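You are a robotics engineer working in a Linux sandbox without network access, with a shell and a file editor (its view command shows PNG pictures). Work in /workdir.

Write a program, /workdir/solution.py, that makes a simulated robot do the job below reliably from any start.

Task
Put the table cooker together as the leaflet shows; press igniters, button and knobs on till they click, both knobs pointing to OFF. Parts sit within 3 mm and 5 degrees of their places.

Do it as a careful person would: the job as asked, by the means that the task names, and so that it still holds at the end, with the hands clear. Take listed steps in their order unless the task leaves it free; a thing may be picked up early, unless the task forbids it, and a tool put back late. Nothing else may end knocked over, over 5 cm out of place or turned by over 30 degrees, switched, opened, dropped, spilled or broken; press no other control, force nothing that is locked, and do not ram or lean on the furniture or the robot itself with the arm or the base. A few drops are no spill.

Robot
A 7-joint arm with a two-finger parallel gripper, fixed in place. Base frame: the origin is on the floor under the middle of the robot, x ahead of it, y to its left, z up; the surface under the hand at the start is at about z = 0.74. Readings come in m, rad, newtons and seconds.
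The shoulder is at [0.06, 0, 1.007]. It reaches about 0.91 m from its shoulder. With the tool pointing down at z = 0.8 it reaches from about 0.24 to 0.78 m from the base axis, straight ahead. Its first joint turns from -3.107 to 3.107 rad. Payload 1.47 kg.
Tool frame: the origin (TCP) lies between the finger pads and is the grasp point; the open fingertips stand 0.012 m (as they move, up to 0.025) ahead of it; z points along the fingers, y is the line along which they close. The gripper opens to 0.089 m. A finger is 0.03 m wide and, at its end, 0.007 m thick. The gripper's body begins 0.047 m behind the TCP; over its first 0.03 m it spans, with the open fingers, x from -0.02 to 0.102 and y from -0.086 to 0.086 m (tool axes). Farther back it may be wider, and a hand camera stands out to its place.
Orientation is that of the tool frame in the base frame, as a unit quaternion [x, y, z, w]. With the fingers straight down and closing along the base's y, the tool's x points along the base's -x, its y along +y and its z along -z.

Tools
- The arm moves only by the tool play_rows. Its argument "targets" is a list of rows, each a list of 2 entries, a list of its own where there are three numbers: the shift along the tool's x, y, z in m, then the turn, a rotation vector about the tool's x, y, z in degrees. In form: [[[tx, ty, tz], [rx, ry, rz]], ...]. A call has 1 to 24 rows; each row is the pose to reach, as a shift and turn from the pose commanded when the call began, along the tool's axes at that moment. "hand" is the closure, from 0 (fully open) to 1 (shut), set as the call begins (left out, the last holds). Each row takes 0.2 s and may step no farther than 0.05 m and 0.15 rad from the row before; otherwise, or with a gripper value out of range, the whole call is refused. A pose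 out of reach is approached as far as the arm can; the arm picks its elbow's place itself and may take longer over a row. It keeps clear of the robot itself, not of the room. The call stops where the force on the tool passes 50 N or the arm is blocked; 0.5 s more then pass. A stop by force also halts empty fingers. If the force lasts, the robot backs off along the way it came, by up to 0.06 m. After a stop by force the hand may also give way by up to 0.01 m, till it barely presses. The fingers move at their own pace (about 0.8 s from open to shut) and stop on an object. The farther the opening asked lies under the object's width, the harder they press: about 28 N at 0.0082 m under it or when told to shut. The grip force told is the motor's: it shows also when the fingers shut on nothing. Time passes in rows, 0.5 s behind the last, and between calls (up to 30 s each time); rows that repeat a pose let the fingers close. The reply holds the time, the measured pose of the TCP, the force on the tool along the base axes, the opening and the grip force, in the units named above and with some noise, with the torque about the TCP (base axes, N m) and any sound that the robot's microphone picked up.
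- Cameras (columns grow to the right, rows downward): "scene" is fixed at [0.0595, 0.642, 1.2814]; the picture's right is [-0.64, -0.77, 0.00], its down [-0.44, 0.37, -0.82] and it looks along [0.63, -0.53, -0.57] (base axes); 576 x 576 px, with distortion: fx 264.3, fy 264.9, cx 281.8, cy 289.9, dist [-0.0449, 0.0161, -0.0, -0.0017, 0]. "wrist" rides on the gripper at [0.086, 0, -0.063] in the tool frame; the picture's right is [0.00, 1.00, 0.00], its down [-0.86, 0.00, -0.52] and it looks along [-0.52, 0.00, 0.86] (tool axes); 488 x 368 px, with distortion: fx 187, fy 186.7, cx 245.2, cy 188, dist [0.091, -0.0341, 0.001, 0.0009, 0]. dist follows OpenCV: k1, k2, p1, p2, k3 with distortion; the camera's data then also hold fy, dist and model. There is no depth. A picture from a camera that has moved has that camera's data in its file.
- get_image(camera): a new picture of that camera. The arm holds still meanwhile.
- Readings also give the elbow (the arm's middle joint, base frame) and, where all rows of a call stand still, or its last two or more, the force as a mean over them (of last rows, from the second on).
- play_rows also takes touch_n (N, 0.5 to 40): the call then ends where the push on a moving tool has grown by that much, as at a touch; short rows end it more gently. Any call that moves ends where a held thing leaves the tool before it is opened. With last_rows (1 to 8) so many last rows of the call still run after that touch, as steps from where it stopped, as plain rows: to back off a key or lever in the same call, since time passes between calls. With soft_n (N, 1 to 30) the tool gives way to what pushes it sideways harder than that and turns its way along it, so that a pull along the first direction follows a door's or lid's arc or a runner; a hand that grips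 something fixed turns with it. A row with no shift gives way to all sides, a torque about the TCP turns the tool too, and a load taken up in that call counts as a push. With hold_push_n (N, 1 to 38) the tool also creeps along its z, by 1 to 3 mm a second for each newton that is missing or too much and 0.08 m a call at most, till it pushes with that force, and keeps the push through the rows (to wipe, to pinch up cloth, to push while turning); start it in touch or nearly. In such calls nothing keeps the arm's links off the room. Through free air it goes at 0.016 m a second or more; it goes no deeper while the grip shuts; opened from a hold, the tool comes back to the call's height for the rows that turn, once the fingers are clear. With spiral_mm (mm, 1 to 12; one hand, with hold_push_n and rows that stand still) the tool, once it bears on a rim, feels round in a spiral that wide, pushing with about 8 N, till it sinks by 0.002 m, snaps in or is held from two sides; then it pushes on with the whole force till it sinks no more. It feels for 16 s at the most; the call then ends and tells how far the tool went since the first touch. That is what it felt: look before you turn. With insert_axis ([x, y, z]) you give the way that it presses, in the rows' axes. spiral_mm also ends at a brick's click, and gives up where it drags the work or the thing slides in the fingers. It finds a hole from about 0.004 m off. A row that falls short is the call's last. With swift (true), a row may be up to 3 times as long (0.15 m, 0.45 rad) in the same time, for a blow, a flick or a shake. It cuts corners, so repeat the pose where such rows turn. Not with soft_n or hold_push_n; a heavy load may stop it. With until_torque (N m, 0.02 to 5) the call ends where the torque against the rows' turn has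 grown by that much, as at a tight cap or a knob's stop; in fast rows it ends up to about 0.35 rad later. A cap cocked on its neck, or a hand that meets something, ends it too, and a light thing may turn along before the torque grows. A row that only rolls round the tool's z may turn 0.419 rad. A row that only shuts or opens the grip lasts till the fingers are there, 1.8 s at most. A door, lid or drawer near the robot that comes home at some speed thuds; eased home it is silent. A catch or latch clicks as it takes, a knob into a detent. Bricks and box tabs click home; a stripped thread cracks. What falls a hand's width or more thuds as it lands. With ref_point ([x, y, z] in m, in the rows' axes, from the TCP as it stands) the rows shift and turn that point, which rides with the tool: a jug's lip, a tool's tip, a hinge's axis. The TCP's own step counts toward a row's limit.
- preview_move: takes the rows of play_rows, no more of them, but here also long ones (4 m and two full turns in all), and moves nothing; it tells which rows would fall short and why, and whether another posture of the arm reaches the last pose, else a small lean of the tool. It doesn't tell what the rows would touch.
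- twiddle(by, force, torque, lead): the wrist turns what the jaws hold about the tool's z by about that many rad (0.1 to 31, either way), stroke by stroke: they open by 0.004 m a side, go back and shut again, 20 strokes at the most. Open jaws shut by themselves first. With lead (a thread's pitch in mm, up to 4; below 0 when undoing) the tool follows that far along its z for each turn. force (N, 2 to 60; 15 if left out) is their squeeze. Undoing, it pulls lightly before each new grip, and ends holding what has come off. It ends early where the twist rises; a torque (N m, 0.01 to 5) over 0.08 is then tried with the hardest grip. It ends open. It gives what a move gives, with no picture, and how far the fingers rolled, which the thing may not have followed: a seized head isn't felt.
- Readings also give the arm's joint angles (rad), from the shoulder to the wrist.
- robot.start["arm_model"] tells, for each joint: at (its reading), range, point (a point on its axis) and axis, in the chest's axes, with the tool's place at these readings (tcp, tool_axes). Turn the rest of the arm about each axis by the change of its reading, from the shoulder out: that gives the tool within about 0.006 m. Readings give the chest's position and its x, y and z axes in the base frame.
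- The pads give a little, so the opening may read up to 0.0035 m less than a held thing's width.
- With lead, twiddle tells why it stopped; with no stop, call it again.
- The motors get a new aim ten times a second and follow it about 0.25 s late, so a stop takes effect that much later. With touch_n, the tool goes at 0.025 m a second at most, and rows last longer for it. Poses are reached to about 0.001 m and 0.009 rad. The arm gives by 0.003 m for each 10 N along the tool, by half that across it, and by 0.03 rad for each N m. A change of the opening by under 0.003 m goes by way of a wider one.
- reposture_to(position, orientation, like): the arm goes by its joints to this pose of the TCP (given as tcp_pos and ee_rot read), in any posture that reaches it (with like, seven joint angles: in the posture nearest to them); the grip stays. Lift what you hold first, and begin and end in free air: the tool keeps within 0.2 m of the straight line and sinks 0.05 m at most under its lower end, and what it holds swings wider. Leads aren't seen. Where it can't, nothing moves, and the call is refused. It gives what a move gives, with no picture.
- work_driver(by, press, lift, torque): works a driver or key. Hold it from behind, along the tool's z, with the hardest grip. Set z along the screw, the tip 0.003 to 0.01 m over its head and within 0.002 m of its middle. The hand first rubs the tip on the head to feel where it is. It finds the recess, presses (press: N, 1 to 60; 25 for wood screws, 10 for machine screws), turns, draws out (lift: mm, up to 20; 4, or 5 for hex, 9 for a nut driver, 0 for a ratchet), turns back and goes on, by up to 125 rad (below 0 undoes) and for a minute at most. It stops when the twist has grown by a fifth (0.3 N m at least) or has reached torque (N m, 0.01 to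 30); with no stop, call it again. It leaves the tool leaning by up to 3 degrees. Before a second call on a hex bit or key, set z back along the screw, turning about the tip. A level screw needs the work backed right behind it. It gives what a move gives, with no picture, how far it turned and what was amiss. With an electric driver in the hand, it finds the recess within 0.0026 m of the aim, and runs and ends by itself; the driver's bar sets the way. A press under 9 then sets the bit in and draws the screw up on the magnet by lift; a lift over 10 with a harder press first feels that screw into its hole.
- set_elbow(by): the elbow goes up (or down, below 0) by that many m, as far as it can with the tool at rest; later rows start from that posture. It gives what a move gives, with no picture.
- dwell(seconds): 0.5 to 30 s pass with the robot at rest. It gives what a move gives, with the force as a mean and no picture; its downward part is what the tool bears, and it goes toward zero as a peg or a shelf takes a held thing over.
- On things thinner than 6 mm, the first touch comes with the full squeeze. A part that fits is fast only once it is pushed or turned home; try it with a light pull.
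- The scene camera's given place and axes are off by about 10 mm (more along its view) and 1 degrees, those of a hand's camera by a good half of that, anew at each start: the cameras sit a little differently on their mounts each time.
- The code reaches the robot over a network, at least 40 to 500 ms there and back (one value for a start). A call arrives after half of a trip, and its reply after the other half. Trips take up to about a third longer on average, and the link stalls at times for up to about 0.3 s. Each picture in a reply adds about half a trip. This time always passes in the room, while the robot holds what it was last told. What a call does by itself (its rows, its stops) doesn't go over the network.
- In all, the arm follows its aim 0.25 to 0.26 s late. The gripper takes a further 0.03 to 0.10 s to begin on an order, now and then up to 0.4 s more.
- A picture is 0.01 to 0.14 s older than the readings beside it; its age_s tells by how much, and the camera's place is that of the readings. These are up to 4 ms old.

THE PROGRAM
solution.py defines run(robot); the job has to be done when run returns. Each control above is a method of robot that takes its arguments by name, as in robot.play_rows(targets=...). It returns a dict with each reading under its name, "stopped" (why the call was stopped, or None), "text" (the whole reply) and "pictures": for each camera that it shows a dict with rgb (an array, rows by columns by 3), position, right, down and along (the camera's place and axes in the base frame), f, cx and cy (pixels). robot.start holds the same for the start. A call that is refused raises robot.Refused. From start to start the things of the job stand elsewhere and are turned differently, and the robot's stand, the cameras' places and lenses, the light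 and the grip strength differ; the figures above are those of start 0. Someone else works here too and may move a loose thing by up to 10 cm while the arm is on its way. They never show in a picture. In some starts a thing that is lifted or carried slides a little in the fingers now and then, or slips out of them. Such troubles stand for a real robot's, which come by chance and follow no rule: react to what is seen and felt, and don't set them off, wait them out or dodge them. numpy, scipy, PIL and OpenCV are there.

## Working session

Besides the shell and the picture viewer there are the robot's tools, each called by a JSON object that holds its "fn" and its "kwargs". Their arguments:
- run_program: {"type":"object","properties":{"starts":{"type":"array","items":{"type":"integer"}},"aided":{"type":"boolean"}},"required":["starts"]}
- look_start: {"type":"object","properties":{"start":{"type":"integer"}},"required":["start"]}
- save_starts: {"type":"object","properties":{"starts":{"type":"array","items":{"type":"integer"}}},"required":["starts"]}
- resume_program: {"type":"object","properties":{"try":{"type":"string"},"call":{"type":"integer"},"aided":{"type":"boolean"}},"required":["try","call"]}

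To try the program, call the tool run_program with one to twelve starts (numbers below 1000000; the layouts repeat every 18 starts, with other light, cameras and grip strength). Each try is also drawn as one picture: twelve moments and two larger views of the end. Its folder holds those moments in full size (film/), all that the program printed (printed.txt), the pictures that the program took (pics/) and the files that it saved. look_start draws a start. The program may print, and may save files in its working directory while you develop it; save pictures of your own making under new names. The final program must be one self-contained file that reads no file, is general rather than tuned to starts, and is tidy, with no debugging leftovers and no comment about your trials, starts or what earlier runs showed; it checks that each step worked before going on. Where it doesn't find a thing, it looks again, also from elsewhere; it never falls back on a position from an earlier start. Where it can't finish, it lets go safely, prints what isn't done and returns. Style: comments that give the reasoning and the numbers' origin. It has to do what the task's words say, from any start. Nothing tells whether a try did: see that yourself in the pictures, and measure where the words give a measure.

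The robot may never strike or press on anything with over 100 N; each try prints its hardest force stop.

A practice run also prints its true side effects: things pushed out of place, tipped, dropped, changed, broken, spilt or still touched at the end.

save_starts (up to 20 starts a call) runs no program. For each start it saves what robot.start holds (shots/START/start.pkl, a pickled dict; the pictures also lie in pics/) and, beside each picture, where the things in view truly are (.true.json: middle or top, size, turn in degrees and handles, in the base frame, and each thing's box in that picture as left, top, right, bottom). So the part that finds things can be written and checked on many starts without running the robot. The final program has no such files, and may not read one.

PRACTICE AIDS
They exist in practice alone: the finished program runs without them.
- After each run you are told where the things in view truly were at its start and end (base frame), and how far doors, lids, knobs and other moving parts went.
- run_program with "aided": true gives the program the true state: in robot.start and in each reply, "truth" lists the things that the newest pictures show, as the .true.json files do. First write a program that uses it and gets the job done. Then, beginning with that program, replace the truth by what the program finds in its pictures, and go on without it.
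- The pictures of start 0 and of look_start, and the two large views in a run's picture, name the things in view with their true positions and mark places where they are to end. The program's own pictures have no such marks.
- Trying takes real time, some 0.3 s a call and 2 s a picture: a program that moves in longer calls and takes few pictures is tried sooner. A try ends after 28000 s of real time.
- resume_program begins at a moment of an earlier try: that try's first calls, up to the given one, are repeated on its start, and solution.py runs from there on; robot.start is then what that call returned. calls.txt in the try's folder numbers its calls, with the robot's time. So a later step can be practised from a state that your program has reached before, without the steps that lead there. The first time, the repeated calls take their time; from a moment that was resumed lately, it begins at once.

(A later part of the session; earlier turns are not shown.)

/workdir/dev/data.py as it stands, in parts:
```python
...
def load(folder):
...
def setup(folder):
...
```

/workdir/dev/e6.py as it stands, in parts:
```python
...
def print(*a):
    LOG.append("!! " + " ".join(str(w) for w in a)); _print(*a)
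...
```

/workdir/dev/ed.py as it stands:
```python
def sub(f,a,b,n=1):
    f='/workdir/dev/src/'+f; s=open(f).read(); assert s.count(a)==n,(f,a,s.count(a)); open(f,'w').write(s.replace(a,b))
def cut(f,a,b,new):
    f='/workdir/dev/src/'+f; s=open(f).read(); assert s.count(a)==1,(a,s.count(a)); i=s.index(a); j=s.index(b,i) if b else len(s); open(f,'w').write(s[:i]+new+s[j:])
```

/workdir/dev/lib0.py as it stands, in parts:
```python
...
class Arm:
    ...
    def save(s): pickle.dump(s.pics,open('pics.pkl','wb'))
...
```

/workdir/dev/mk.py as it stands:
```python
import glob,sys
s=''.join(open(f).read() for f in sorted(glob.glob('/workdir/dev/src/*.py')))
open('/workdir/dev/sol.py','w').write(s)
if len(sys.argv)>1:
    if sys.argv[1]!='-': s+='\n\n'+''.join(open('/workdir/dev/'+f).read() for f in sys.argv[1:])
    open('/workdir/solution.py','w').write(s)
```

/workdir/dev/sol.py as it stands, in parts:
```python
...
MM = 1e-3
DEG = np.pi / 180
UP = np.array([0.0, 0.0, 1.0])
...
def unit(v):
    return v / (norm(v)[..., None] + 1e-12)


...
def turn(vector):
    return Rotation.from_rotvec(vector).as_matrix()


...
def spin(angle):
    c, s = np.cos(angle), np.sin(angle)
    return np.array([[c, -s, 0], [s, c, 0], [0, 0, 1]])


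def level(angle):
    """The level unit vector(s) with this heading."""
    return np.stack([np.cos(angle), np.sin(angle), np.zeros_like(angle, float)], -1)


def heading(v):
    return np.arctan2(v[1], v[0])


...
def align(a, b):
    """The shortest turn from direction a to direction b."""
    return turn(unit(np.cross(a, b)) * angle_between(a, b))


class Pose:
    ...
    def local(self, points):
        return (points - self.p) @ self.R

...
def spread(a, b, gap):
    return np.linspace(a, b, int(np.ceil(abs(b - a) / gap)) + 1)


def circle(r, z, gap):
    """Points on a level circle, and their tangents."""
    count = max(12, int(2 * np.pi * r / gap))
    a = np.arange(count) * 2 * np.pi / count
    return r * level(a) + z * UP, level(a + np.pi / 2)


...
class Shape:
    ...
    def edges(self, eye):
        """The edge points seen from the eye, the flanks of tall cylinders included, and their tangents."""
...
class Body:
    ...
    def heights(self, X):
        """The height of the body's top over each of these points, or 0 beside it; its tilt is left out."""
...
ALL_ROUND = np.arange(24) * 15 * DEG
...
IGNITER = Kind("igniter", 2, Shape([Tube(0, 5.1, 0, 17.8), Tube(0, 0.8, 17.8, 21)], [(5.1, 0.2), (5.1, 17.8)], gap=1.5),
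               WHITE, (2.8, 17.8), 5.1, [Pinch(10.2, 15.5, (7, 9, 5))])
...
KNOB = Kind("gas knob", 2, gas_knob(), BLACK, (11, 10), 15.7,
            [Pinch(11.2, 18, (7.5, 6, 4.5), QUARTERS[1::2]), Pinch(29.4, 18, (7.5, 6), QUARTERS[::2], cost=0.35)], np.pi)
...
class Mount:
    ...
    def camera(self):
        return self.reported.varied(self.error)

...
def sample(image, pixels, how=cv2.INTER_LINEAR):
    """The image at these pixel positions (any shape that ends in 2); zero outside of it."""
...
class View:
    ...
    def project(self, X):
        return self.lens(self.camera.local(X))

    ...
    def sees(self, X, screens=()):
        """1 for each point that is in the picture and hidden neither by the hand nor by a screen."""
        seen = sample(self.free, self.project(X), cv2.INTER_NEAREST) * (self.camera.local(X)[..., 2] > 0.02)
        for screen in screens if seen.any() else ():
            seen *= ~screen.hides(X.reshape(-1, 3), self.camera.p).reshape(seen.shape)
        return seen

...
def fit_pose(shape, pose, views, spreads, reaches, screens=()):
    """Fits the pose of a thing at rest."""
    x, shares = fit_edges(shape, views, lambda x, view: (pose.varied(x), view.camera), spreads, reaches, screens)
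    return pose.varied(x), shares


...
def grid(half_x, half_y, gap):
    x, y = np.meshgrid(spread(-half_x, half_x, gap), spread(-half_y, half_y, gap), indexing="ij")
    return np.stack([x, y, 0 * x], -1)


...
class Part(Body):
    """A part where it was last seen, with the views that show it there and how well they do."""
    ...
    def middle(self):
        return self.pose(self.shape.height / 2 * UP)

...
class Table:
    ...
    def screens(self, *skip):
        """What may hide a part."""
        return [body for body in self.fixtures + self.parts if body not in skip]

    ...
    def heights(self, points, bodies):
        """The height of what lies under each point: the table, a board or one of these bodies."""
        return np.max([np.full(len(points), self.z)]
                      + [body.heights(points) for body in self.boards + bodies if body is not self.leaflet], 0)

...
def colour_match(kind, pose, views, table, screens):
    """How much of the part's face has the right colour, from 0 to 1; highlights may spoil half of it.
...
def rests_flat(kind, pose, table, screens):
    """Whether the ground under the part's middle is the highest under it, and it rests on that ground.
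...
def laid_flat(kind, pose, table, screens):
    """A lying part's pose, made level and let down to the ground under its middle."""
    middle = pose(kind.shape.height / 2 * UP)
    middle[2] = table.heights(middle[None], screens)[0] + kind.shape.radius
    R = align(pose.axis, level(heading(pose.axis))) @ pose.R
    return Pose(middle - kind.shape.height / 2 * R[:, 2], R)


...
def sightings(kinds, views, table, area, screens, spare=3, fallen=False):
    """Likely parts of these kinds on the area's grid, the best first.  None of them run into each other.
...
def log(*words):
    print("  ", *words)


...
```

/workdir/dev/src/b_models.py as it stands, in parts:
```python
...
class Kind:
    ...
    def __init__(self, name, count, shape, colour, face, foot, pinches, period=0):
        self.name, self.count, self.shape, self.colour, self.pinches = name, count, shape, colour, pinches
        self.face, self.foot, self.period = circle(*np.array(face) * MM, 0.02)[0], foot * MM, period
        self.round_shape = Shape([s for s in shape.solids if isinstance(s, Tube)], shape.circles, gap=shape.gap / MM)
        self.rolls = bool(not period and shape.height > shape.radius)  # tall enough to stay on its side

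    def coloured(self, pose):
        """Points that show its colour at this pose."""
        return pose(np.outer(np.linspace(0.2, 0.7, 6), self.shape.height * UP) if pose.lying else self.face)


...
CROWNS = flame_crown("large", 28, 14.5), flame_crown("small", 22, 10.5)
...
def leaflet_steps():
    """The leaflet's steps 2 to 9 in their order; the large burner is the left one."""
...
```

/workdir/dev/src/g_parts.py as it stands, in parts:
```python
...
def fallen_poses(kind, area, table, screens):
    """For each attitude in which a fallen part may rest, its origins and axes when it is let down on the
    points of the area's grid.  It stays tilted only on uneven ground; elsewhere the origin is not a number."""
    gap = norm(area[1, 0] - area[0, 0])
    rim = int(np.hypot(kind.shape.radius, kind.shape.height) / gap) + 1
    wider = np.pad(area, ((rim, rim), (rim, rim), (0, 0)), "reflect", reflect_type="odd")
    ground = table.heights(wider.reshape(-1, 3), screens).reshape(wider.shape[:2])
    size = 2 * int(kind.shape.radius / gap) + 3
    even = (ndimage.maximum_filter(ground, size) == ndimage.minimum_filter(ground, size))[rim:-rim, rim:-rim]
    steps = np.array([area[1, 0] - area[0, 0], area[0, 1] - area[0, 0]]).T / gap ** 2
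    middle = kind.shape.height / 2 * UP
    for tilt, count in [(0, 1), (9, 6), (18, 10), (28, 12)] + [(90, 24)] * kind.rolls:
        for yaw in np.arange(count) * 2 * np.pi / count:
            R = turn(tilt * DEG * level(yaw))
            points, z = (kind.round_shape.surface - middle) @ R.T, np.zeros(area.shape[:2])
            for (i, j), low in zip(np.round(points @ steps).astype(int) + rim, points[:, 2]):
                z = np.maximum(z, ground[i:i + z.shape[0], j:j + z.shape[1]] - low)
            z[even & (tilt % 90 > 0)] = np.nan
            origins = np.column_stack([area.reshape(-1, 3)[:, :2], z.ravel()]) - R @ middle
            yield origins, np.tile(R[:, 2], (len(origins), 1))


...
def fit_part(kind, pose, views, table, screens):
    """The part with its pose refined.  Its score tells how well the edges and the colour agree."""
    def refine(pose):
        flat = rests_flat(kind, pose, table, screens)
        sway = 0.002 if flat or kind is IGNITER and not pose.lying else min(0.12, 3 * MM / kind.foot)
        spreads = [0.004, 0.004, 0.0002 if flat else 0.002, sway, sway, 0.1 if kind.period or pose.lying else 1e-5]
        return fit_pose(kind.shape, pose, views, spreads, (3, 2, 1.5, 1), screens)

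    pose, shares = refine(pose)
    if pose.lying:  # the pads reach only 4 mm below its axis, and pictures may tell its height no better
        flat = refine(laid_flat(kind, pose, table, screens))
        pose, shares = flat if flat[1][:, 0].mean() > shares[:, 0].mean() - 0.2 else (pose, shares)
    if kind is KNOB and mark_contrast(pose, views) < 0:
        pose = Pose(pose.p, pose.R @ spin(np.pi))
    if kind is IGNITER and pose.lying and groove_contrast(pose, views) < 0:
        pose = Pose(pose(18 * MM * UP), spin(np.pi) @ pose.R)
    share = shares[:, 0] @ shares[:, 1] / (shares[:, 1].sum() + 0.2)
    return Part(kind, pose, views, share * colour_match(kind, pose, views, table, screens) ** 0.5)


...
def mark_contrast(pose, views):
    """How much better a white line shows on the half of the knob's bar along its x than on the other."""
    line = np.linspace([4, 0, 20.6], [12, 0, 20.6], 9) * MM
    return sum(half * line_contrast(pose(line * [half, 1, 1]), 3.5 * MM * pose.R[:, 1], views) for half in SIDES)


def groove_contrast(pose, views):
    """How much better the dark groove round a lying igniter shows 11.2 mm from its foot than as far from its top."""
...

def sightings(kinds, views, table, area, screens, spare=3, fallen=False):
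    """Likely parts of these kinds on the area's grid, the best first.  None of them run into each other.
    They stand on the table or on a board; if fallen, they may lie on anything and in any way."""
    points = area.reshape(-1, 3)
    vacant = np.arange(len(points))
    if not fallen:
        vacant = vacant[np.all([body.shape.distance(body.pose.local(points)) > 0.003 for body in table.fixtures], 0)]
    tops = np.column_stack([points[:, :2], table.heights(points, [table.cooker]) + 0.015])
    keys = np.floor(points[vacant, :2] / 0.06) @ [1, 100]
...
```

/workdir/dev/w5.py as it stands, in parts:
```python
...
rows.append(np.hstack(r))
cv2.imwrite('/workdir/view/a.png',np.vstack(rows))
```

```bash
cd /workdir/dev; cat src/f_cooker.py; cat k5.py; cat data.py; cat rec.py e6.py; cat /workdir/runs/016_start47/log.txt | tail -30; ls /workdir/runs/016_start47
```

```text
# ------------------------------------------------ finding the cooker and the leaflet

def mean_at(views, points, image, screens=()):
    """The mean of image(view), stretched from -1 to 1, over the views that show each point; 0 where none does."""
    total = count = 0
    for view in views:
        seen = view.sees(points, screens)
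        total, count = total + seen * (2 * sample(image(view), view.project(points)) - 1), count + seen
    return total / np.maximum(count, 1)


def red_at(views, points):
    return mean_at(views, points, lambda view: view.redness)


PATCH_GAP = 6 * MM
FLAT = (0.01, 0.01, 1e-5, 1e-5, 1e-5, 0.05)  # the spreads of a pose that lies flat at a known height


def spot_patch(values, shape, yaws, holes=lambda x, y: False):
    """For each yaw, how well the values on the ground grid fit (up to 1) a patch of the shape's size."""
    half = np.abs(shape.bounds[0][:2])
    for yaw in yaws:
        local = grid(0.24, 0.24, PATCH_GAP) @ spin(yaw)[:, :2]
        inside = (np.abs(local) < half).all(2) & ~np.array(holes(local[..., 0] / MM, local[..., 1] / MM))
        rest = (np.abs(local) < half + 0.025).all(2) & ~inside
        template = (inside / inside.sum() - rest / rest.sum()) / 2
        yield yaw, cv2.filter2D(values.astype(np.float32), -1, template, borderType=cv2.BORDER_CONSTANT)


def spot_cooker(views, z):
    """The cooker's rough pose, from the red of its top plate, and how well that fits (up to 1)."""
    ground, best = grid(0.9, 0.9, PATCH_GAP) + z * UP, (-1, None)
    for yaw, scores in spot_patch(red_at(views, ground), COOKER, np.arange(0, 360, 3) * DEG,
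                                  lambda x, y: np.hypot(x - WELL_X, abs(y) - WELL_Y) < 47):
        scores[ground @ level(yaw) < 0] = -1  # its knobs face whoever is to work at it
        if scores.max() > best[0]:
            best = scores.max(), Pose(ground.reshape(-1, 3)[scores.argmax()], spin(yaw))
    return best[::-1]


def calibrate(mount, views, rough):
    """Finds the hand camera's true place on the tool, together with the cooker's pose, from views of the
    cooker with the hand turned and leaned in several ways.  Returns that pose."""
    mount.match_readings(views)
    corners, sightings = COOKER.points[::20], []
    for view in views:
        view.update()
        pose = best_match(COOKER, rough, [view], grid(0.026, 0.026, 1.5 * MM), turns_about(UP, 3, 1.5))[0]
        pose = fit_pose(COOKER, pose, [view], [0.01] * 3 + [0.03] * 3, (5, 3, 2))[0]
        sightings.append(view.project(pose(corners)))

    def model(x, view):
        return rough.varied(np.array([*x[:3], 0, 0, x[3]])), view.tool @ mount.reported.varied(x[4:])

    spreads = np.array([0.05, 0.05, 0.01, 0.1] + [0.01] * 3 + [0.02] * 3)

    def misfit(x):
        gaps = [(view.lens((model(x, view)[1].inverse() @ model(x, view)[0])(corners)) - pixels)[view.within(pixels)]
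                for view, pixels in zip(views, sightings)]
        return np.concatenate([np.vstack(gaps).ravel(), x / spreads])

    first = least_squares(misfit, np.zeros(10), x_scale=spreads, loss="cauchy", f_scale=2).x
    x, shares = fit_edges(COOKER, views, lambda x, view: model(first + x, view), spreads, (3, 2, 1.5, 1, 1))
    if np.median(shares[:, 0]) < 0.45:
        raise Trouble("the cooker's edges don't fit the pictures")
    mount.error = (first + x)[4:]
    for view in views:
        view.update()
    return model(first + x, views[0])[0]


def spot_leaflet(views, cooker):
    """The leaflet's rough pose behind the cooker, by its red drawings and the paper between them, or None."""
    paper = [(s, h) for s in (100, 0, -100) for h in (174, 262)] + [(0, 130), (0, 218)]
    red, white = (np.array([(0, s + aside, h) for s, h in spots for aside in (-12, 12)]) @ LEAFLET_LEAN.T * MM
                  for spots in (DRAWINGS, paper))
    feet, best = cooker(grid(0.11, 0.16, 0.01).reshape(-1, 1, 3) + [0.24, 0, -COOKER_HEIGHT]), (0.25, None)
    for yaw in np.arange(-18, 19, 3) * DEG:
        R = spin(yaw) @ cooker.R
        scores = red_at(views, feet + red @ R.T).mean(1) - red_at(views, feet + white @ R.T).mean(1)
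        if scores.max() > best[0]:
            best = scores.max(), Pose(feet[scores.argmax(), 0], R)
    return best[1]


def fit_leaflet(views, table):
    screens = [table.cooker]
    pose = best_match(LEAFLET, table.leaflet.pose, views, grid(0.03, 0.03, 2 * MM), turns_about(UP, 6, 1), screens)[0]
    table.leaflet.pose = fit_pose(LEAFLET, pose, views, FLAT, (3, 2, 1.5), screens)[0]


def table_grey(views, table):
    """The bare table's shades: the median of the least coloured third of what lies around the cooker."""
    ground = table.cooker.pose(grid(0.22, 0.5, 0.01) - COOKER_HEIGHT * UP)
    shades = np.vstack([sample(view.shades, view.project(ground))[view.sees(ground, table.fixtures) > 0]
                        for view in views])
    return np.median(shades[np.argsort(norm(shades[:, 1:]))[:len(shades) // 3]], 0)


def find_boards(views, table):
    """The green and the yellow board, as far as they are there."""
    ground = table.cooker.pose(grid(0.42, 0.66, PATCH_GAP) + (BOARD_HEIGHT - COOKER_HEIGHT) * UP)
    for colour in BOARD_COLOURS:
        values = mean_at(views, ground, lambda view: table.likeness(view.shades, colour, (0, 0)).astype(np.float32),
                         table.fixtures)
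        yaw, scores = max(spot_patch(values, BOARD, np.arange(0, 180, 2) * DEG), key=lambda s: s[1].max())
        if scores.max() > 0.2:
            pose = Pose(ground.reshape(-1, 3)[scores.argmax()] - BOARD_HEIGHT * UP, spin(yaw) @ table.cooker.pose.R)
            pose = best_match(BOARD, pose, views, grid(0.012, 0.012, MM), turns_about(UP, 2, 0.5), table.fixtures)[0]
            yield Body(BOARD, fit_pose(BOARD, pose, views, FLAT, (2, 1.5, 1), table.fixtures)[0])
from data import *
np.set_printoptions(precision=3,suppress=True,linewidth=200)
d,mount,views,table,T=setup('/workdir/runs/013_start29')
V=views[40:43]; kind=IGNITER; screens=table.screens()
for yaw in range(0,360,30):
    R=spin(yaw*DEG)@turn([0,np.pi/2,0]); pose=Pose(np.array([0.511,0.096,0.805])-R[:,2]*0.0105,R)
    pose,sc=best_match(kind.shape,pose,V,grid(4*MM,4*MM,MM),screens=screens)
    p=fit_part(kind,pose,V,table,screens); print(yaw,round(sc,2),p.middle,round(p.pose.tilt/DEG),round(heading(p.pose.axis)/DEG),round(p.score,2),round(colour_match(kind,p.pose,V,table,screens),2))
print(table.grey,[sample(v.shades,v.project(p.middle[None]))[0]-table.grey for v in V])
point=np.array([0.523,0.09,0.81]); area=point+grid(0.1,0.1,2.5*MM); t=time.time()
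for p in sightings([kind],V,table,area,screens,8,fallen=True): print(p.middle,round(p.pose.tilt/DEG),round(heading(p.pose.axis)/DEG),round(p.score,2))
print(time.time()-t)
V=views[36:39]; area=np.array([0.525,0.69,0.75])+grid(0.018,0.018,1.5*MM)
for p in sightings([kind],V,table,area,screens,8,fallen=True): print(p.middle,round(p.pose.tilt/DEG),round(heading(p.pose.axis)/DEG),round(p.score,2))
print([t for t in T if t['name']=='igniter'])
from sol import *
import pickle, glob, os, time
def runs():
    return {int(d.split('start')[1]):d for d in sorted(glob.glob('/workdir/runs/00[67]_start*'))}
def merged_truth(d):
    out=[]
    for T in [d['start'].get('truth') or []]+[t for _,t in d['truth']]:
        for t in T:
            if not any(o['name']==t['name'] and norm(np.array(o['centre'])-t['centre'])<0.003 for o in out): out.append(t)
    return out
def load(folder):
    d=pickle.load(open(folder+'/rec.pkl','rb')); mount=Mount(d['start'])
    views=[View(r['picture'],mount,r['reply']) if r['wrist'] else View(r['picture']) for r in d['rec']]
    first=[View(d['start']['pictures']['scene']),View(d['start']['pictures']['wrist'],mount,d['start'])]
    cache=folder+'/cal.pkl'
    if os.path.exists(cache): mount.reported,mount.bias,mount.error,cooker=pickle.load(open(cache,'rb'))
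    else:
        cooker=calibrate(mount,[v for v in views if v.mount][:6],spot_cooker(first,0.8)[0]); pickle.dump((mount.reported,mount.bias,mount.error,cooker),open(cache,'wb'))
    for v in views+first: v.update()
    return d,mount,first,views,cooker,merged_truth(d) if 'truth' in d else []
def setup(folder):
    d,mount,first,views,cooker,T=load(folder)
    table=Table(); table.cooker=Body(COOKER,cooker); table.frame=cooker; table.z=cooker.p[2]-COOKER_HEIGHT
    cache=folder+'/tab.pkl'
    if os.path.exists(cache): L,table.grey,B=pickle.load(open(cache,'rb'))
    else:
        table.leaflet=Body(LEAFLET,spot_leaflet(first+views[:6],cooker)); fit_leaflet(views[:15],table); L=table.leaflet.pose
        table.grey=table_grey(views[6:15],table); B=[b.pose for b in find_boards(views[6:15],table)]
        pickle.dump((L,table.grey,B),open(cache,'wb'))
    table.leaflet=Body(LEAFLET,L); table.boards=[Body(BOARD,b) for b in B]
    return d,mount,views,table,T
import pickle, time as _time
_look, _scene = Arm.look, Arm.look_scene
REC = []
def _keep(view, arm):
    r = {k: arm.reply[k] for k in ("tcp_pos", "ee_rot", "width", "time_s") if k in arm.reply}
    REC.append(dict(picture=view.picture, reply=r, wrist=view.mount is not None, tag=TAG[0], rgb=view.rgb))
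    return view
TAG = [""]
Arm.look = lambda self: _keep(_look(self), self)
Arm.look_scene = lambda self: _keep(_scene(self), self)
class Spy:
    def __init__(self, robot):
        self.r, self.start, self.Refused, self.truth, self.calls, self.states = robot, robot.start, robot.Refused, [], 0, []
    def __getattr__(self, name):
        def call(**kw):
            out = getattr(self.r, name)(**kw); self.calls += 1
            self.states.append((self.calls, name, len(kw.get('targets', ())), dict(kw), {k: out.get(k) for k in ('time_s', 'tcp_pos', 'ee_rot', 'joint angles', 'elbow', 'ft_force', 'width', 'stopped', 'heard')}))
            if out.get("truth"): self.truth.append((len(REC), out["truth"]))
            return out
        return call
_play = Arm.play
def _play2(self, poses, **options):
    try:
        return _play(self, poses, **options)
    finally:
        r = self.reply
        if r.get("heard") and "snap" not in str(r["heard"]): log("heard", r["heard"])
        if r.get("would fall short") or "short by" in r["text"]: log("short:", r["text"][max(r["text"].find("short by") - 90, 0):][:130].replace("\n", " "))
        if r["stopped"] and not options.get("touch_n") and not options.get("spiral_mm"): log("stop:", r["stopped"])
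Arm.play = _play2
import traceback
LOG = []
def log(*words):
    s = " ".join(str(w) for w in words); LOG.append(f"[{SPY[0].calls} p{len(REC)} t{JOB[0].arm.reply['time_s']:.0f}] " + s)
    if not str(words[0])[0].islower() or " " in str(words[0]): TAG[0] = str(words[0])[:28]
SPY, JOB = [None], [None]
_print = print
def print(*a):
    LOG.append("!! " + " ".join(str(w) for w in a)); _print(*a)
_init = Job.__init__
def _init2(self, robot):
    _init(self, robot); JOB[0] = self
Job.__init__ = _init2
_run = run
def run(robot):
    robot = SPY[0] = Spy(robot); t0 = _time.time()
    try:
        _run(robot)
    except BaseException:
        LOG.append(traceback.format_exc()); _print(traceback.format_exc()[-700:])
    finally:
        pickle.dump(dict(start=robot.start, rec=REC, truth=robot.truth, states=robot.states), open("rec.pkl", "wb"))
        open("log.txt", "w").write("\n".join(LOG) + "\n")
        _print("calls", robot.calls, "time", JOB[0].arm.reply["time_s"], round(_time.time() - t0), "cpu", round(_time.process_time()))
[37 p18 t102] fallen [([0.637, -0.068, 0.758], 0, -27, np.float64(0.6))]
[37 p18 t102] left igniter direct R 0.64 tilt 0 lean 0 0 roll -0.1 0.6 [0.492 0.319 0.785]
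[39 p19 t113] hover [-0.1 -0.   0. ] 0 0.6 0.62 3
[44 p19 t121] grip 10.4 10.2 [-0.2  0.2 -0.6] [-1.1, -0.3, 0.0]
[48 p20 t127] in hand [0.66 0.51] [-0.   0.2  0.2] [-0.3 -0.8 -0. ] 0.3
[48 p20 t127] cooker [-0.4 -0.2  0. ] [[0.76 0.5 ]]
[53 p20 t133] over [0.3 0.3 1.8] [-0.2  0.  -0.2]
[54 p20 t137] touch 0.2 drop 0.0 True
[58 p21 t140] seated [ 0.1 -0.4  0. ] [-0.  0. -0.] [0.78 0.78] 
[64 p24 t150] fallen [([0.526, 0.689, 0.743], 94, 89, np.float64(0.66))]
!! Stopping: there is no room to grip the igniter
!! Not done: right igniter, left drip ring, right drip ring, large burner body, small burner body, large flame crown, small flame crown, large flame cap, small flame cap, left pan support, right pan support, left gas knob, right gas knob, spark button.
calls.txt
film
film.png
log.txt
pics
printed.txt
rec.pkl
solution.py
```

```bash
cd /workdir/dev; export OMP_NUM_THREADS=1 OPENBLAS_NUM_THREADS=1; cat > k7.py <<'E'
from data import *
np.set_printoptions(precision=4,suppress=True,linewidth=200)
d,mount,views,table,T=setup('/workdir/runs/016_start47')
print(table.z,[t for t in T if t['name']=='igniter'])
V=views[21:24]; kind=IGNITER; screens=table.screens()
area=np.array([0.525,0.69,0.75])+grid(0.018,0.018,1.5*MM)
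for p in sightings([kind],V,table,area,screens,8,fallen=True):
    print(p.middle,round(p.pose.tilt/DEG),round(heading(p.pose.axis)/DEG),round(p.score,2))
    f=laid_flat(kind,p.pose,table,screens); print('flat',f(kind.shape.height/2*UP),f.tilt/DEG,rests_flat(kind,f,table,screens))
    m=f(kind.shape.height/2*UP)
    print([table.heights(m+r*level(ALL_ROUND),screens).round(4).tolist() for r in (0.35*kind.foot,kind.foot+2*MM)])
    for sp in ([0.004,0.004,0.0002,0.002,0.002,0.1],[0.004,0.004,0.002,0.12,0.12,0.1]):
        q,s=fit_pose(kind.shape,f,V,sp,(3,2,1.5,1),screens); print(q(kind.shape.height/2*UP),q.tilt/DEG,s.ravel())
    for b in table.boards: print(b.pose.local(f.p),b.pose.local(f(0.018*UP)))
    break
import PIL.Image as I
ims=[]
for v in V:
    px=v.project(p.middle[None])[0].astype(int); im=cv2.resize(v.rgb[max(px[1]-30,0):px[1]+30,max(px[0]-30,0):px[0]+30],(480,480),interpolation=cv2.INTER_CUBIC).copy()
    for pose,c in ((p.pose,(255,0,0)),(f,(0,0,255))):
        pts,_=kind.shape.edges(pose.local(v.camera.p))
        for u in (v.project(pose(pts))-px+30+0.5)*8: cv2.circle(im,tuple(u.astype(int)),2,c,-1)
    ims.append(im)
I.fromarray(np.hstack(ims)).save('/workdir/view/a.png')
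E
python3 mk.py; timeout 500 python3 k7.py
```

```text
0.7394325092520277 [{'name': 'igniter', 'centre': [0.526, 0.69, 0.745], 'size': [0.01, 0.01, 0.021], 'yaw': -5.0, 'tilt': 88, 'foot_top_z': [0.738, 0.752]}, {'name': 'igniter', 'centre': [0.637, -0.068, 0.758], 'size': [0.01, 0.01, 0.021], 'yaw': -95.0, 'tilt': 0, 'foot_top_z': [0.748, 0.769]}, {'name': 'igniter', 'centre': [0.636, -0.069, 0.774], 'size': [0.01, 0.01, 0.021], 'yaw': -95.0, 'tilt': 0, 'foot_top_z': [0.763, 0.784]}, {'name': 'igniter', 'centre': [0.634, -0.068, 0.813], 'size': [0.01, 0.01, 0.021], 'yaw': -95.0, 'tilt': 0, 'foot_top_z': [0.803, 0.824]}, {'name': 'igniter', 'centre': [0.493, 0.317, 0.824], 'size': [0.01, 0.01, 0.021], 'yaw': -95.0, 'tilt': 0, 'foot_top_z': [0.814, 0.835]}, {'name': 'igniter', 'centre': [0.491, 0.32, 0.81], 'size': [0.01, 0.01, 0.021], 'yaw': -95.0, 'tilt': 0, 'foot_top_z': [0.8, 0.821]}, {'name': 'igniter', 'centre': [0.492, 0.319, 0.797], 'size': [0.01, 0.01, 0.021], 'yaw': -94.0, 'tilt': 0, 'foot_top_z': [0.786, 0.807]}]
[0.526  0.6895 0.7428] 94 89 0.66
flat [0.526  0.6895 0.7445] 90.00000000005734 True
[[0.7394, 0.7394, 0.7394, 0.7394, 0.7394, 0.7394, 0.7394, 0.7394, 0.7394, 0.7394, 0.7394, 0.7394, 0.7394, 0.7394, 0.7394, 0.7394, 0.7394, 0.7394, 0.7394, 0.7394, 0.7394, 0.7394, 0.7394, 0.7394], [0.7394, 0.7394, 0.7394, 0.7394, 0.7394, 0.7394, 0.7394, 0.7394, 0.7394, 0.7394, 0.7394, 0.7394, 0.7394, 0.7394, 0.7394, 0.7394, 0.7394, 0.7394, 0.7394, 0.7394, 0.7394, 0.7394, 0.7394, 0.7394]]
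[0.5261 0.6894 0.7445] 89.99454252033456 [0.7647 1.     0.84   1.     0.84   1.    ]
[0.526  0.6894 0.7451] 85.25404335937695 [0.7843 1.     0.86   1.     0.8537 1.    ]
[0.0309 0.13   0.0051] [0.0311 0.148  0.0051]
[0.0219 0.7738 0.0051] [0.0219 0.7918 0.0051]
```

View /workdir/view/a.png

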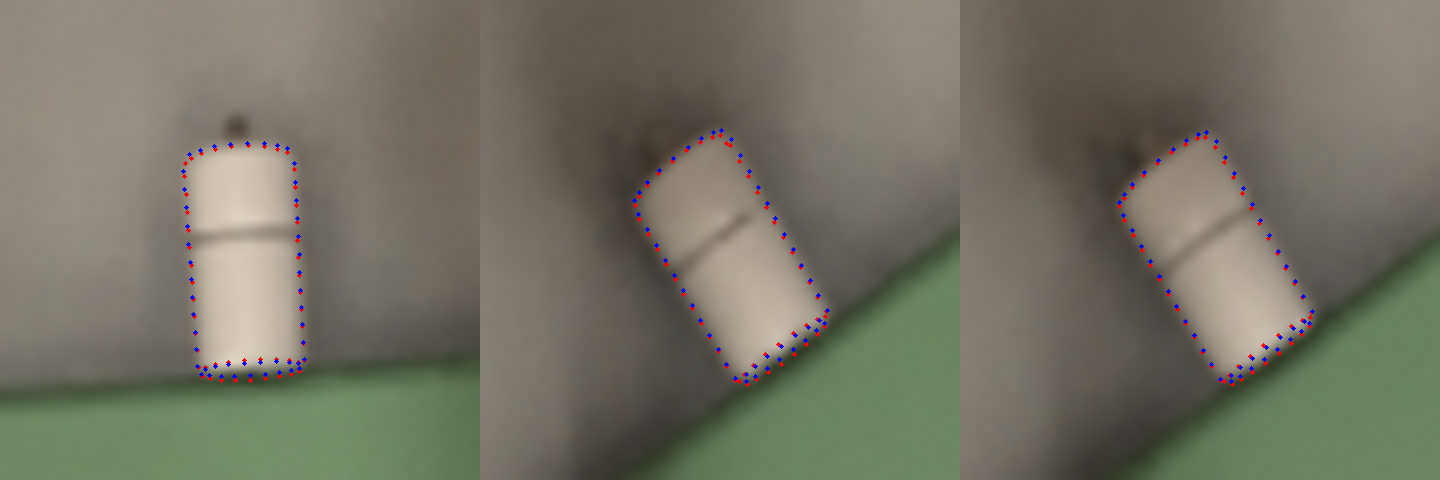

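```bash
cd /workdir/dev; export OMP_NUM_THREADS=1 OPENBLAS_NUM_THREADS=1; cp -r src src_bak5; cat > /tmp/p1.py <<'E'
from ed import *
cut('g_parts.py','    def refine(pose):\n','    share = shares','''    def refine(pose, flat):
        sway = 0.002 if flat or kind is IGNITER and not pose.lying else min(0.12, 3 * MM / kind.foot)
        spreads = [0.004, 0.004, 0.0002 if flat else 0.002, sway, sway, 0.1 if kind.period or pose.lying else 1e-5]
        return fit_pose(kind.shape, pose, views, spreads, (3, 2, 1.5, 1), screens)

    pose, shares = refine(pose, rests_flat(kind, pose, table, screens))
    if kind is KNOB and mark_contrast(pose, views) < 0:
        pose = Pose(pose.p, pose.R @ spin(np.pi))
    if kind is IGNITER and pose.lying and groove_contrast(pose, views) < 0:
        pose = Pose(pose(18 * MM * UP), spin(np.pi) @ pose.R)
    if pose.lying:  # the pads reach only 4 mm below its axis, and pictures may tell its height no better
        flat = refine(laid_flat(kind, pose, table, screens), True)
        pose, shares = flat if flat[1][:, 0].mean() > shares[:, 0].mean() - 0.2 else (pose, shares)
''')
E
PYTHONPATH=. python3 /tmp/p1.py; python3 mk.py; timeout 500 python3 k7.py | sed -n 2,3p; grep -n -A22 "slipped" /workdir/runs/016_start50/log.txt | cut -c1-200 | tail -40; cat sheet.py
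```

```text
[0.5261 0.6894 0.7445] 90 89 0.66
flat [0.5261 0.6894 0.7445] 89.99999999994272 True
68:!! small flame crown: it slipped out of the fingers
69-[208 p46 t448] lost at [0.469 0.05  0.836] 0.0
70-[215 p49 t460] fallen []
71-[221 p52 t484] cooker [-0.3 -0.1 -0. ] [[0.92 0.42]]
72-[221 p52 t484] review right drip ring 3
73-[221 p52 t484] seated [-1.4 -0.6  0.1] [-0.   0.5 -0. ] [0.64 0.65] 
74-[221 p52 t484] review small burner body 3
75-[221 p52 t484] seated [-0.   0.4  0. ] [-0.2  0.  -0. ] [0.68 0.67] 
76-!! No loose small flame crown is known; looking over the table again.
77-[248 p64 t560] fallen []
78-!! No loose small flame crown is known; looking over the table again.
79-!! No loose small flame crown is known; looking over the table again.
80-!! Stopping: no loose small flame crown is to be found
81-!! Not done: small flame crown, large flame cap, small flame cap, left pan support, right pan support, left gas knob, right gas knob, spark button.
import pickle, cv2, numpy as np, sys
P=pickle.load(open(sys.argv[1]+'/rec.pkl','rb'))['rec']
idx=eval(sys.argv[2]) if len(sys.argv)>2 else range(len(P))
idx=[i for i in idx if i<len(P)]
cols=int(sys.argv[3]) if len(sys.argv)>3 else 4
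I=[]
for i in idx:
    im=(255*(P[i]['rgb'][...,::-1]/255.)**0.75).astype('u1').copy()
    if im.shape[0]!=368: im=cv2.resize(im,(368,368)); im=np.pad(im,((0,0),(0,120),(0,0)))
    cv2.putText(im,f"{i} {P[i].get('tag','')}",(5,20),0,0.6,(255,0,255),2); I.append(im)
while len(I)%cols: I.append(0*I[0])
cv2.imwrite('/workdir/view/a.png',np.vstack([np.hstack(I[r:r+cols]) for r in range(0,len(I),cols)]))
```

```bash
cd /workdir/dev; export OMP_NUM_THREADS=1 OPENBLAS_NUM_THREADS=1; cat > k8.py <<'E'
from data import *
np.set_printoptions(precision=4,suppress=True,linewidth=200)
d,mount,views,table,T=setup('/workdir/runs/016_start50')
print([t for t in T if 'crown' in t['name']][-1])
import PIL.Image as I
ims=[]
for i in (46,47,48,49,50,51):
    v=views[i]
    px=v.project(np.array([[0.460,0.029,0.807]]))[0].astype(int); im=cv2.resize(np.pad(v.rgb,((50,50),(50,50),(0,0)))[px[1]:px[1]+100,px[0]:px[0]+100],(480,480),interpolation=cv2.INTER_CUBIC).copy()
    ims.append((255*(im/255.)**0.75).astype('u1'))
I.fromarray(np.vstack([np.hstack(ims[:3]),np.hstack(ims[3:])])).save('/workdir/view/a.png')
E
timeout 500 python3 k8.py
```

```text
{'name': 'small flame crown', 'centre': [0.46, 0.029, 0.807], 'size': [0.044, 0.044, 0.012], 'yaw': 156.0, 'tilt': 90, 'foot_top_z': [0.781, 0.834]}
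```

View /workdir/view/a.png

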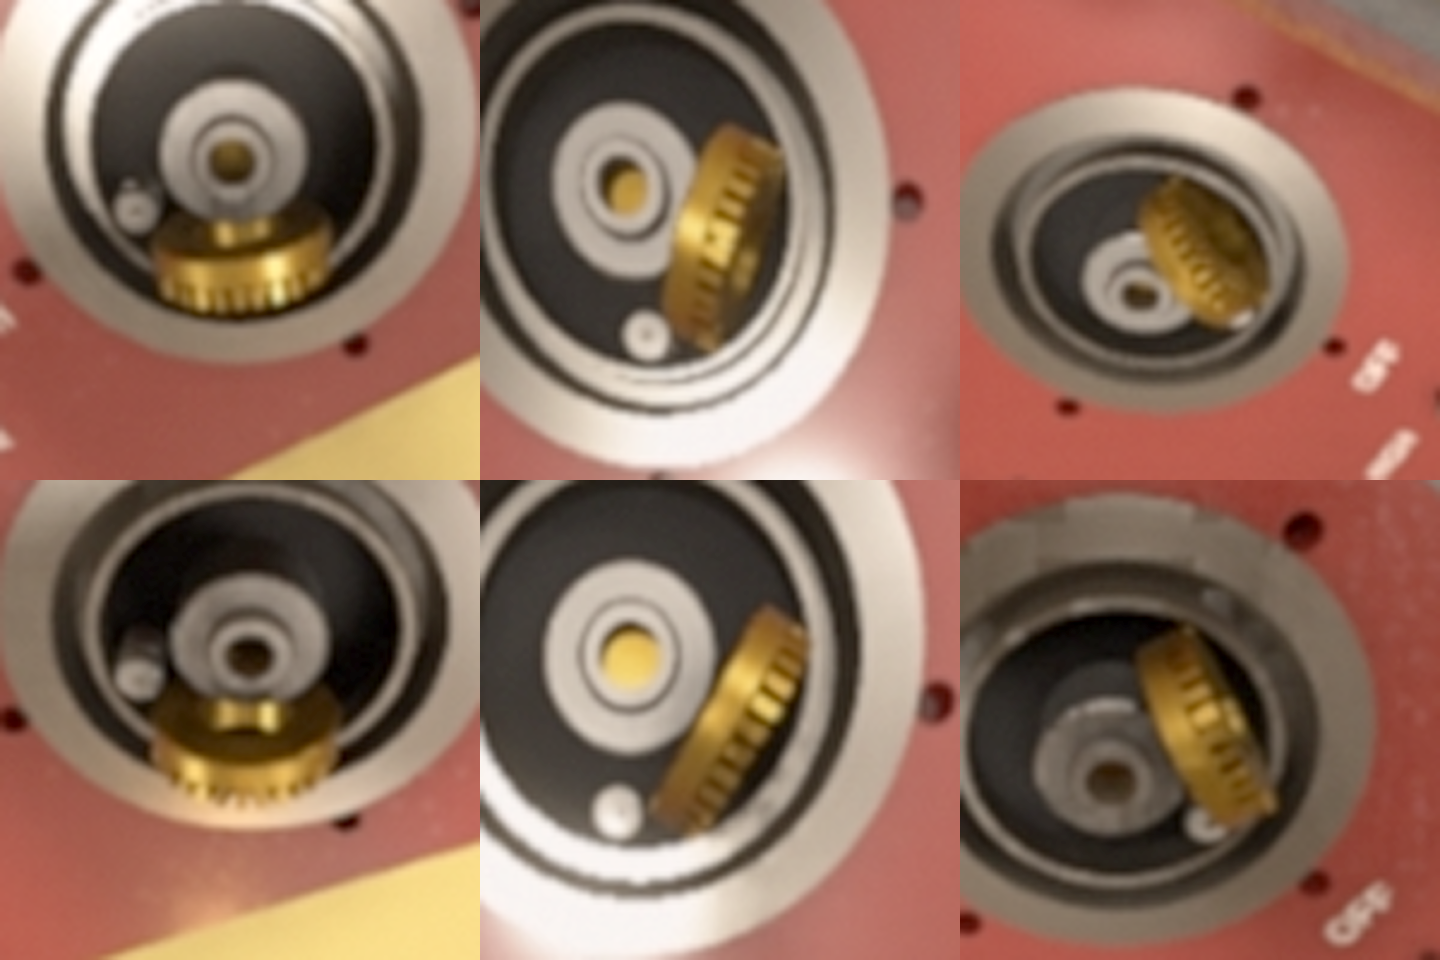

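```bash
cd /workdir/dev; export OMP_NUM_THREADS=1 OPENBLAS_NUM_THREADS=1; cat > w9.py <<'E'
import pickle,glob,numpy as np
np.set_printoptions(precision=3,suppress=True,linewidth=200)
for f in sorted(glob.glob('/workdir/runs/*/log.txt')):
    if 'slipped' not in open(f).read(): continue
    S=pickle.load(open(f.replace('log.txt','rec.pkl'),'rb')).get('states')
    if not S: print(f,'no states'); continue
    for i,s in enumerate(S):
        r=s[-1]
        if 'left the tool' in str(r['stopped']):
            j=i
            while not (isinstance(S[j][3],dict) and S[j][3].get('hand')==1.0) and j>0: j-=1
            g=S[j][-1]
            print(f.split('/')[3],'calls since grip',i-j,'dt',round(r['time_s']-g['time_s'],1),'from',np.array(g['tcp_pos']),'at',np.array(r['tcp_pos']),'w',g['width'],'rows',s[2],r['heard'])
E
timeout 550 python3 w9.py; ls /workdir/runs/*/log.txt | wc -l
```

```text
/workdir/runs/012_start1/log.txt no states
/workdir/runs/012_start8/log.txt no states
/workdir/runs/012_start9/log.txt no states
013_start29 calls since grip 4 dt 9.2 from [0.525 0.677 0.771] at [0.524 0.05  0.848] w 0.0098 rows 23 None
016_start50 calls since grip 3 dt 6.1 from [ 0.368 -0.173  0.774] at [0.469 0.05  0.863] w 0.0437 rows 8 None
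32
```

```bash
cd /workdir/runs; grep -H -B3 -A3 "slipped" 012_start*/log.txt | cut -c1-190; grep -H "in hand" 01[236]_*/log.txt | awk '{ if ($NF+0>2.5) print }' | cut -c1-160
```

```text
012_start1/log.txt-[294 p58 t503] hover [-0.3  0.1  0. ] 0 0.74 0.71 3
012_start1/log.txt-[298 p58 t509] grip 58.0 57.6 [ 0.4 -0.  -0.6] [-0.7, 0.4, -0.1]
012_start1/log.txt-[300 p58 t512] stop: stopped in row 2: the held thing left the tool; the commanded pose is now the measured one
012_start1/log.txt:!! large flame cap: it slipped out of the fingers
012_start1/log.txt-[300 p58 t512] lost at [0.416 0.264 0.805] 0.0
012_start1/log.txt-[307 p61 t523] fallen [([0.413, 0.266, 0.753], 0, 84, np.float64(0.81))]
012_start1/log.txt-[307 p61 t523] large flame cap direct R 0.49 tilt 0 lean 0 0 roll -0.7 0.0 [0.47  0.119 0.814]
--
012_start8/log.txt-[233 p49 t457] hover [-0.   0.2  0. ] 0 0.75 0.77 3
012_start8/log.txt-[238 p49 t466] grip 45.3 45.6 [-0.5 -0.  -0.3] [0.0, 0.6, 0.3]
012_start8/log.txt-[240 p49 t469] stop: stopped in row 1: the held thing left the tool; the commanded pose is now the measured one
012_start8/log.txt:!! small flame cap: it slipped out of the fingers
012_start8/log.txt-[240 p49 t469] lost at [ 0.258 -0.205  0.755] 0.0001
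012_start8/log.txt-[247 p52 t480] fallen [([0.259, -0.202, 0.745], 5, -166, np.float64(0.88))]
012_start8/log.txt-[247 p52 t480] small flame cap direct R 0.33 tilt 5 lean 24 20 roll -1.2 0.1 [0.47  0.049 0.813]
012_start8/log.txt-[249 p53 t492] hover [ 0.1 -0.3 -0.1] 4 0.88 0.85 3
012_start8/log.txt-[257 p53 t505] grip 45.4 45.6 [ 0.4 -0.5  0.4] [-0.1, -0.5, 0.7]
012_start8/log.txt-[259 p53 t507] stop: stopped in row 1: the held thing left the tool; the commanded pose is now the measured one
012_start8/log.txt:!! small flame cap: it slipped out of the fingers
012_start8/log.txt-[259 p53 t507] lost at [ 0.26  -0.202  0.755] 0.0
012_start8/log.txt-[267 p56 t521] fallen [([0.26, -0.202, 0.745], 6, -168, np.float64(0.83))]
012_start8/log.txt-[267 p56 t521] small flame cap direct R 0.33 tilt 6 lean 26 20 roll 1.9 0.1 [0.47  0.049 0.813]
--
012_start9/log.txt-[169 p39 t328] hover [ 0.1  0.3 -0. ] 0 0.79 0.81 3
012_start9/log.txt-[174 p39 t336] grip 34.3 34.0 [-0.2 -0.1 -0.5] [0.5, -1.8, -0.1]
012_start9/log.txt-[177 p39 t340] stop: stopped in row 1: the held thing left the tool; the commanded pose is now the measured one
012_start9/log.txt:!! small burner body: it slipped out of the fingers
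012_start9/log.txt-[177 p39 t340] lost at [ 0.621 -0.129  0.802] 0.0
012_start9/log.txt-[184 p42 t352] fallen [([0.62, -0.133, 0.761], 0, -63, np.float64(0.78))]
012_start9/log.txt-[184 p42 t352] small burner body direct R 0.63 tilt 0 lean 0 0 roll -0.5 0.1 [0.52  0.049 0.786]
--
012_start9/log.txt-[224 p49 t437] hover [-0.3 -0.1  0. ] 0 0.57 0.61 2
012_start9/log.txt-[228 p49 t444] grip 43.9 44.0 [-0.3 -0.4 -0.2] [0.0, 0.5, -0.3]
012_start9/log.txt-[231 p49 t450] stop: stopped in row 8: the held thing left the tool; the commanded pose is now the measured one
012_start9/log.txt:!! small flame crown: it slipped out of the fingers
012_start9/log.txt-[231 p49 t450] lost at [0.536 0.032 0.829] 0.0
012_start9/log.txt-[238 p52 t462] fallen []
012_start9/log.txt-!! No loose small flame crown is known; looking over the table again.
--
012_start9/log.txt-[260 p62 t533] hover [-0.2  0.   0. ] 0 0.58 0.56 3
012_start9/log.txt-[268 p62 t545] grip 42.8 44.0 [ 0.1 -0.  -0.7] [-0.2, -0.1, -0.1]
012_start9/log.txt-[270 p62 t548] stop: stopped in row 2: the held thing left the tool; the commanded pose is now the measured one
012_start9/log.txt:!! small flame crown: it slipped out of the fingers
012_start9/log.txt-[270 p62 t548] lost at [ 0.643 -0.079  0.771] 0.0
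012_start9/log.txt-[277 p65 t561] fallen [([0.639, -0.078, 0.753], 1, -4, np.float64(0.69))]
012_start9/log.txt-[277 p65 t561] small flame crown direct R 0.64 tilt 1 lean 1 0 roll 1.2 0.1 [0.52  0.049 0.808]
013_start31/log.txt:[110 p29 t200] in hand [0.57 0.69] [-1.  -0.5 -3.5] [-0.1  0.9  0.2] 3.5
016_start49/log.txt:[98 p29 t242] in hand [0.28 0.69] [-1.8 -0.4 -3.6] [0.2 1.2 0.4] 4.0
```

```bash
cd /workdir/dev; export OMP_NUM_THREADS=1 OPENBLAS_NUM_THREADS=1; cat > /tmp/p1.py <<'E'
from ed import *
sub('b_models.py','''        self.rolls = bool(not period and shape.height > shape.radius)  # tall enough to stay on its side
''','''        self.barrel = max(self.round_shape.solids, key=lambda tube: tube.r1)  # its widest stretch
        self.tumbles = bool(not period and shape.radius < 0.04)  # a small round part may come to rest at any tilt
        self.disc = self.tumbles and bool(shape.height < shape.radius)
''')
sub('b_models.py','''        return pose(np.outer(np.linspace(0.2, 0.7, 6), self.shape.height * UP) if pose.lying else self.face)
''','''        if pose.lying:
            top = 0.75 * self.barrel.r1 * unit(pose.R[2] * [1, 1, 0])
            return pose(top + np.outer(np.linspace(self.barrel.z0, self.barrel.z1, 8)[1:-1], UP))
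        return pose(self.face)
''')
sub('g_parts.py','''[(0, 1), (9, 6), (18, 10), (28, 12)] + [(90, 24)] * kind.rolls:''','''[(0, 1), (9, 6), (18, 10), (28, 12)] + [(42, 16), (58, 20), (74, 20), (90, 24)] * kind.tumbles:''')
cut('g_parts.py','    if kind is IGNITER and pose.lying and groove','    share = shares','''    if pose.lying:
        ends = kind.barrel.z0 + kind.barrel.z1
        flipped = refine(Pose(pose(ends * UP), pose.R @ turn([np.pi, 0, 0])), False)
        better = shares[:, 0].mean() - flipped[1][:, 0].mean()
        if (groove_contrast(pose, views) if kind is IGNITER else port_contrast(kind, pose, views) if kind in CROWNS else better) < 0:
            pose, shares = flipped
        # An igniter's axis is only 5 mm over the ground, and pictures may tell its height no better.
        flat = refine(laid_flat(kind, pose, table, screens), True)
        if abs(pose.tilt - np.pi / 2) < 20 * DEG and flat[1][:, 0].mean() > shares[:, 0].mean() - (0.2 if kind is IGNITER else 0.05):
            pose, shares = flat
''')
sub('g_parts.py','''def sightings(kinds''','''def port_contrast(kind, pose, views):
    """How much rougher a flame crown's rim shows near its top, where the ports are cut, than near its foot."""
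    total = 0.0
    for view in views:
        arc = kind.barrel.r1 * level(heading(pose.local(view.camera.p)) + spread(-0.7, 0.7, 0.04))
        for sign, z in ((1, 9.3), (-1, 2.6)):
            shades = sample(view.shades, view.project(pose(arc + z * MM * UP)))[:, 0]
            total += sign * np.abs(shades - ndimage.gaussian_filter1d(shades, 2)).mean() * view.sees(pose(arc)).min()
    return total


def sightings(kinds''')
E
PYTHONPATH=. python3 /tmp/p1.py; python3 mk.py; cat > k9.py <<'E'
from data import *
np.set_printoptions(precision=4,suppress=True,linewidth=200)
d,mount,views,table,T=setup('/workdir/runs/016_start50')
for seat in leaflet_steps()[:7]:
    p=Part(seat.kind,table.cooker.pose@seat.pose); p.seat=seat; table.parts.append(p)
kind=CROWNS[1]; screens=table.screens()
for V,c,s,g in ((views[46:49],[0.46,0.02,0.81],0.1,2.5),(views[49:52],[0.465,0.035,0.81],0.026,1.5)):
    t=time.time(); area=np.array(c)+grid(s,s,g*MM)
    for p in sightings([kind],V,table,area,screens,8,fallen=True)[:3]:
        print(p.middle,round(p.pose.tilt/DEG),round(heading(p.pose.axis)/DEG),round(p.score,2),port_contrast(kind,p.pose,p.views))
    print(time.time()-t)
E
timeout 500 python3 k9.py
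```

```text
[0.4595 0.0281 0.8078] 90 65 0.39 -0.117008686
28.02157998085022
7.267914772033691
```

```bash
cd /workdir/dev; export OMP_NUM_THREADS=1 OPENBLAS_NUM_THREADS=1; cat > k9.py <<'E'
from data import *
import sol
np.set_printoptions(precision=4,suppress=True,linewidth=200)
d,mount,views,table,T=setup('/workdir/runs/016_start50')
for seat in leaflet_steps()[:7]:
    p=Part(seat.kind,table.cooker.pose@seat.pose); p.seat=seat; table.parts.append(p)
kind=CROWNS[1]; screens=table.screens()
F=sol.fit_part
def show(pose): return pose(0.006*UP),round(pose.tilt/DEG),round(heading(pose.axis)/DEG)
def f2(kind,pose,views,table,screens):
    p=F(kind,pose,views,table,screens); print('  ',*show(pose),'->',*show(p.pose),round(p.score,2),round(colour_match(kind,p.pose,views,table,screens),2),round(port_contrast(kind,p.pose,views),2)); return p
sol.fit_part=f2
R=align(UP,level(-115*DEG)); true=Pose(np.array([0.4595,0.0281,0.8078])-0.006*R[:,2],R)
for V,c,s,g in ((views[46:49],[0.46,0.02,0.81],0.04,2.5),(views[49:52],[0.465,0.035,0.81],0.026,1.5)):
    t=time.time(); area=np.array(c)+grid(s,s,g*MM)
    f2(kind,true,V,table,screens); print(fit_pose(kind.shape,true,V,[0.004,0.004,0.002,.12,.12,.1],(3,2,1.5,1),screens)[1].ravel())
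    for p in sightings([kind],V,table,area,screens,8,fallen=True)[:3]:
        print(p.middle,round(p.pose.tilt/DEG),round(heading(p.pose.axis)/DEG),round(p.score,2),port_contrast(kind,p.pose,p.views))
    print(time.time()-t)
E
timeout 500 python3 k9.py
```

```text
   [0.4595 0.0281 0.8078] 90 -115 -> [0.4595 0.0283 0.8078] 90 -115 0.38 0.92 0.11
[0.407  0.9333 0.4167 0.9592 0.4952 0.8583]
   [0.46   0.0225 0.8211] 90 -120 -> [0.4591 0.0224 0.8242] 86 -119 0.34 0.89 0.01
   [0.4625 0.0225 0.8233] 58 -108 -> [0.4598 0.023  0.823 ] 120 67 0.28 0.88 0.05
   [0.4625 0.0275 0.821 ] 74 -108 -> [0.4596 0.0282 0.8078] 90 65 0.39 0.93 -0.12
   [0.46   0.02   0.8234] 90 -105 -> [0.4598 0.0198 0.8204] 89 68 0.25 0.87 0.0
   [0.47   0.0175 0.8234] 90 -90 -> [0.474  0.0177 0.8209] 87 87 0.11 0.21 0.02
   [0.4675 0.0375 0.8214] 9 30 -> [0.4681 0.038  0.8211] 7 56 0.14 0.41 0.01
   [0.4675 0.0425 0.823 ] 28 -30 -> [0.469  0.0419 0.8236] 27 -27 0.1 0.26 -0.01
   [0.4675 0.04   0.8217] 18 18 -> [0.4678 0.0393 0.8217] 15 28 0.11 0.26 0.01
   [0.4725 0.0425 0.8242] 42 -113 -> [0.4717 0.0426 0.8229] 40 -114 0.11 0.24 0.03
[0.4595 0.0281 0.8078] 90 65 0.39 -0.117008686
10.693027019500732
   [0.4595 0.0281 0.8078] 90 -115 -> [0.4595 0.0286 0.8077] 90 -113 0.39 0.92 0.16
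[0.4725 0.9082 0.4    1.     0.4333 0.9263]
   [0.4702 0.0417 0.8192] 9 -150 -> [0.4701 0.0408 0.8205] 4 -128 0.11 0.25 0.05
   [0.4761 0.0521 0.8188] 0 0 -> [0.4763 0.0514 0.8183] 5 37 0.07 0.12 0.01
   [0.4761 0.0506 0.8198] 9 90 -> [0.4756 0.0509 0.8203] 10 110 0.07 0.11 -0.02
   [0.4717 0.0461 0.8206] 18 -90 -> [0.4712 0.0461 0.8203] 18 -102 0.08 0.15 0.04
   [0.4776 0.0521 0.8203] 9 150 -> [0.4778 0.0514 0.8185] 10 151 0.07 0.12 0.0
   [0.4747 0.0521 0.8197] 9 -30 -> [0.4746 0.052  0.8202] 6 -29 0.06 0.11 0.0
   [0.4732 0.0461 0.8229] 28 -120 -> [0.4734 0.046  0.8219] 26 -123 0.08 0.15 0.09
   [0.4762 0.0521 0.8188] 18 54 -> [0.4768 0.0521 0.8188] 17 49 0.06 0.11 -0.01
   [0.4761 0.0521 0.8182] 9 30 -> [0.4766 0.0519 0.8182] 10 46 0.07 0.11 -0.0
7.465003490447998
```

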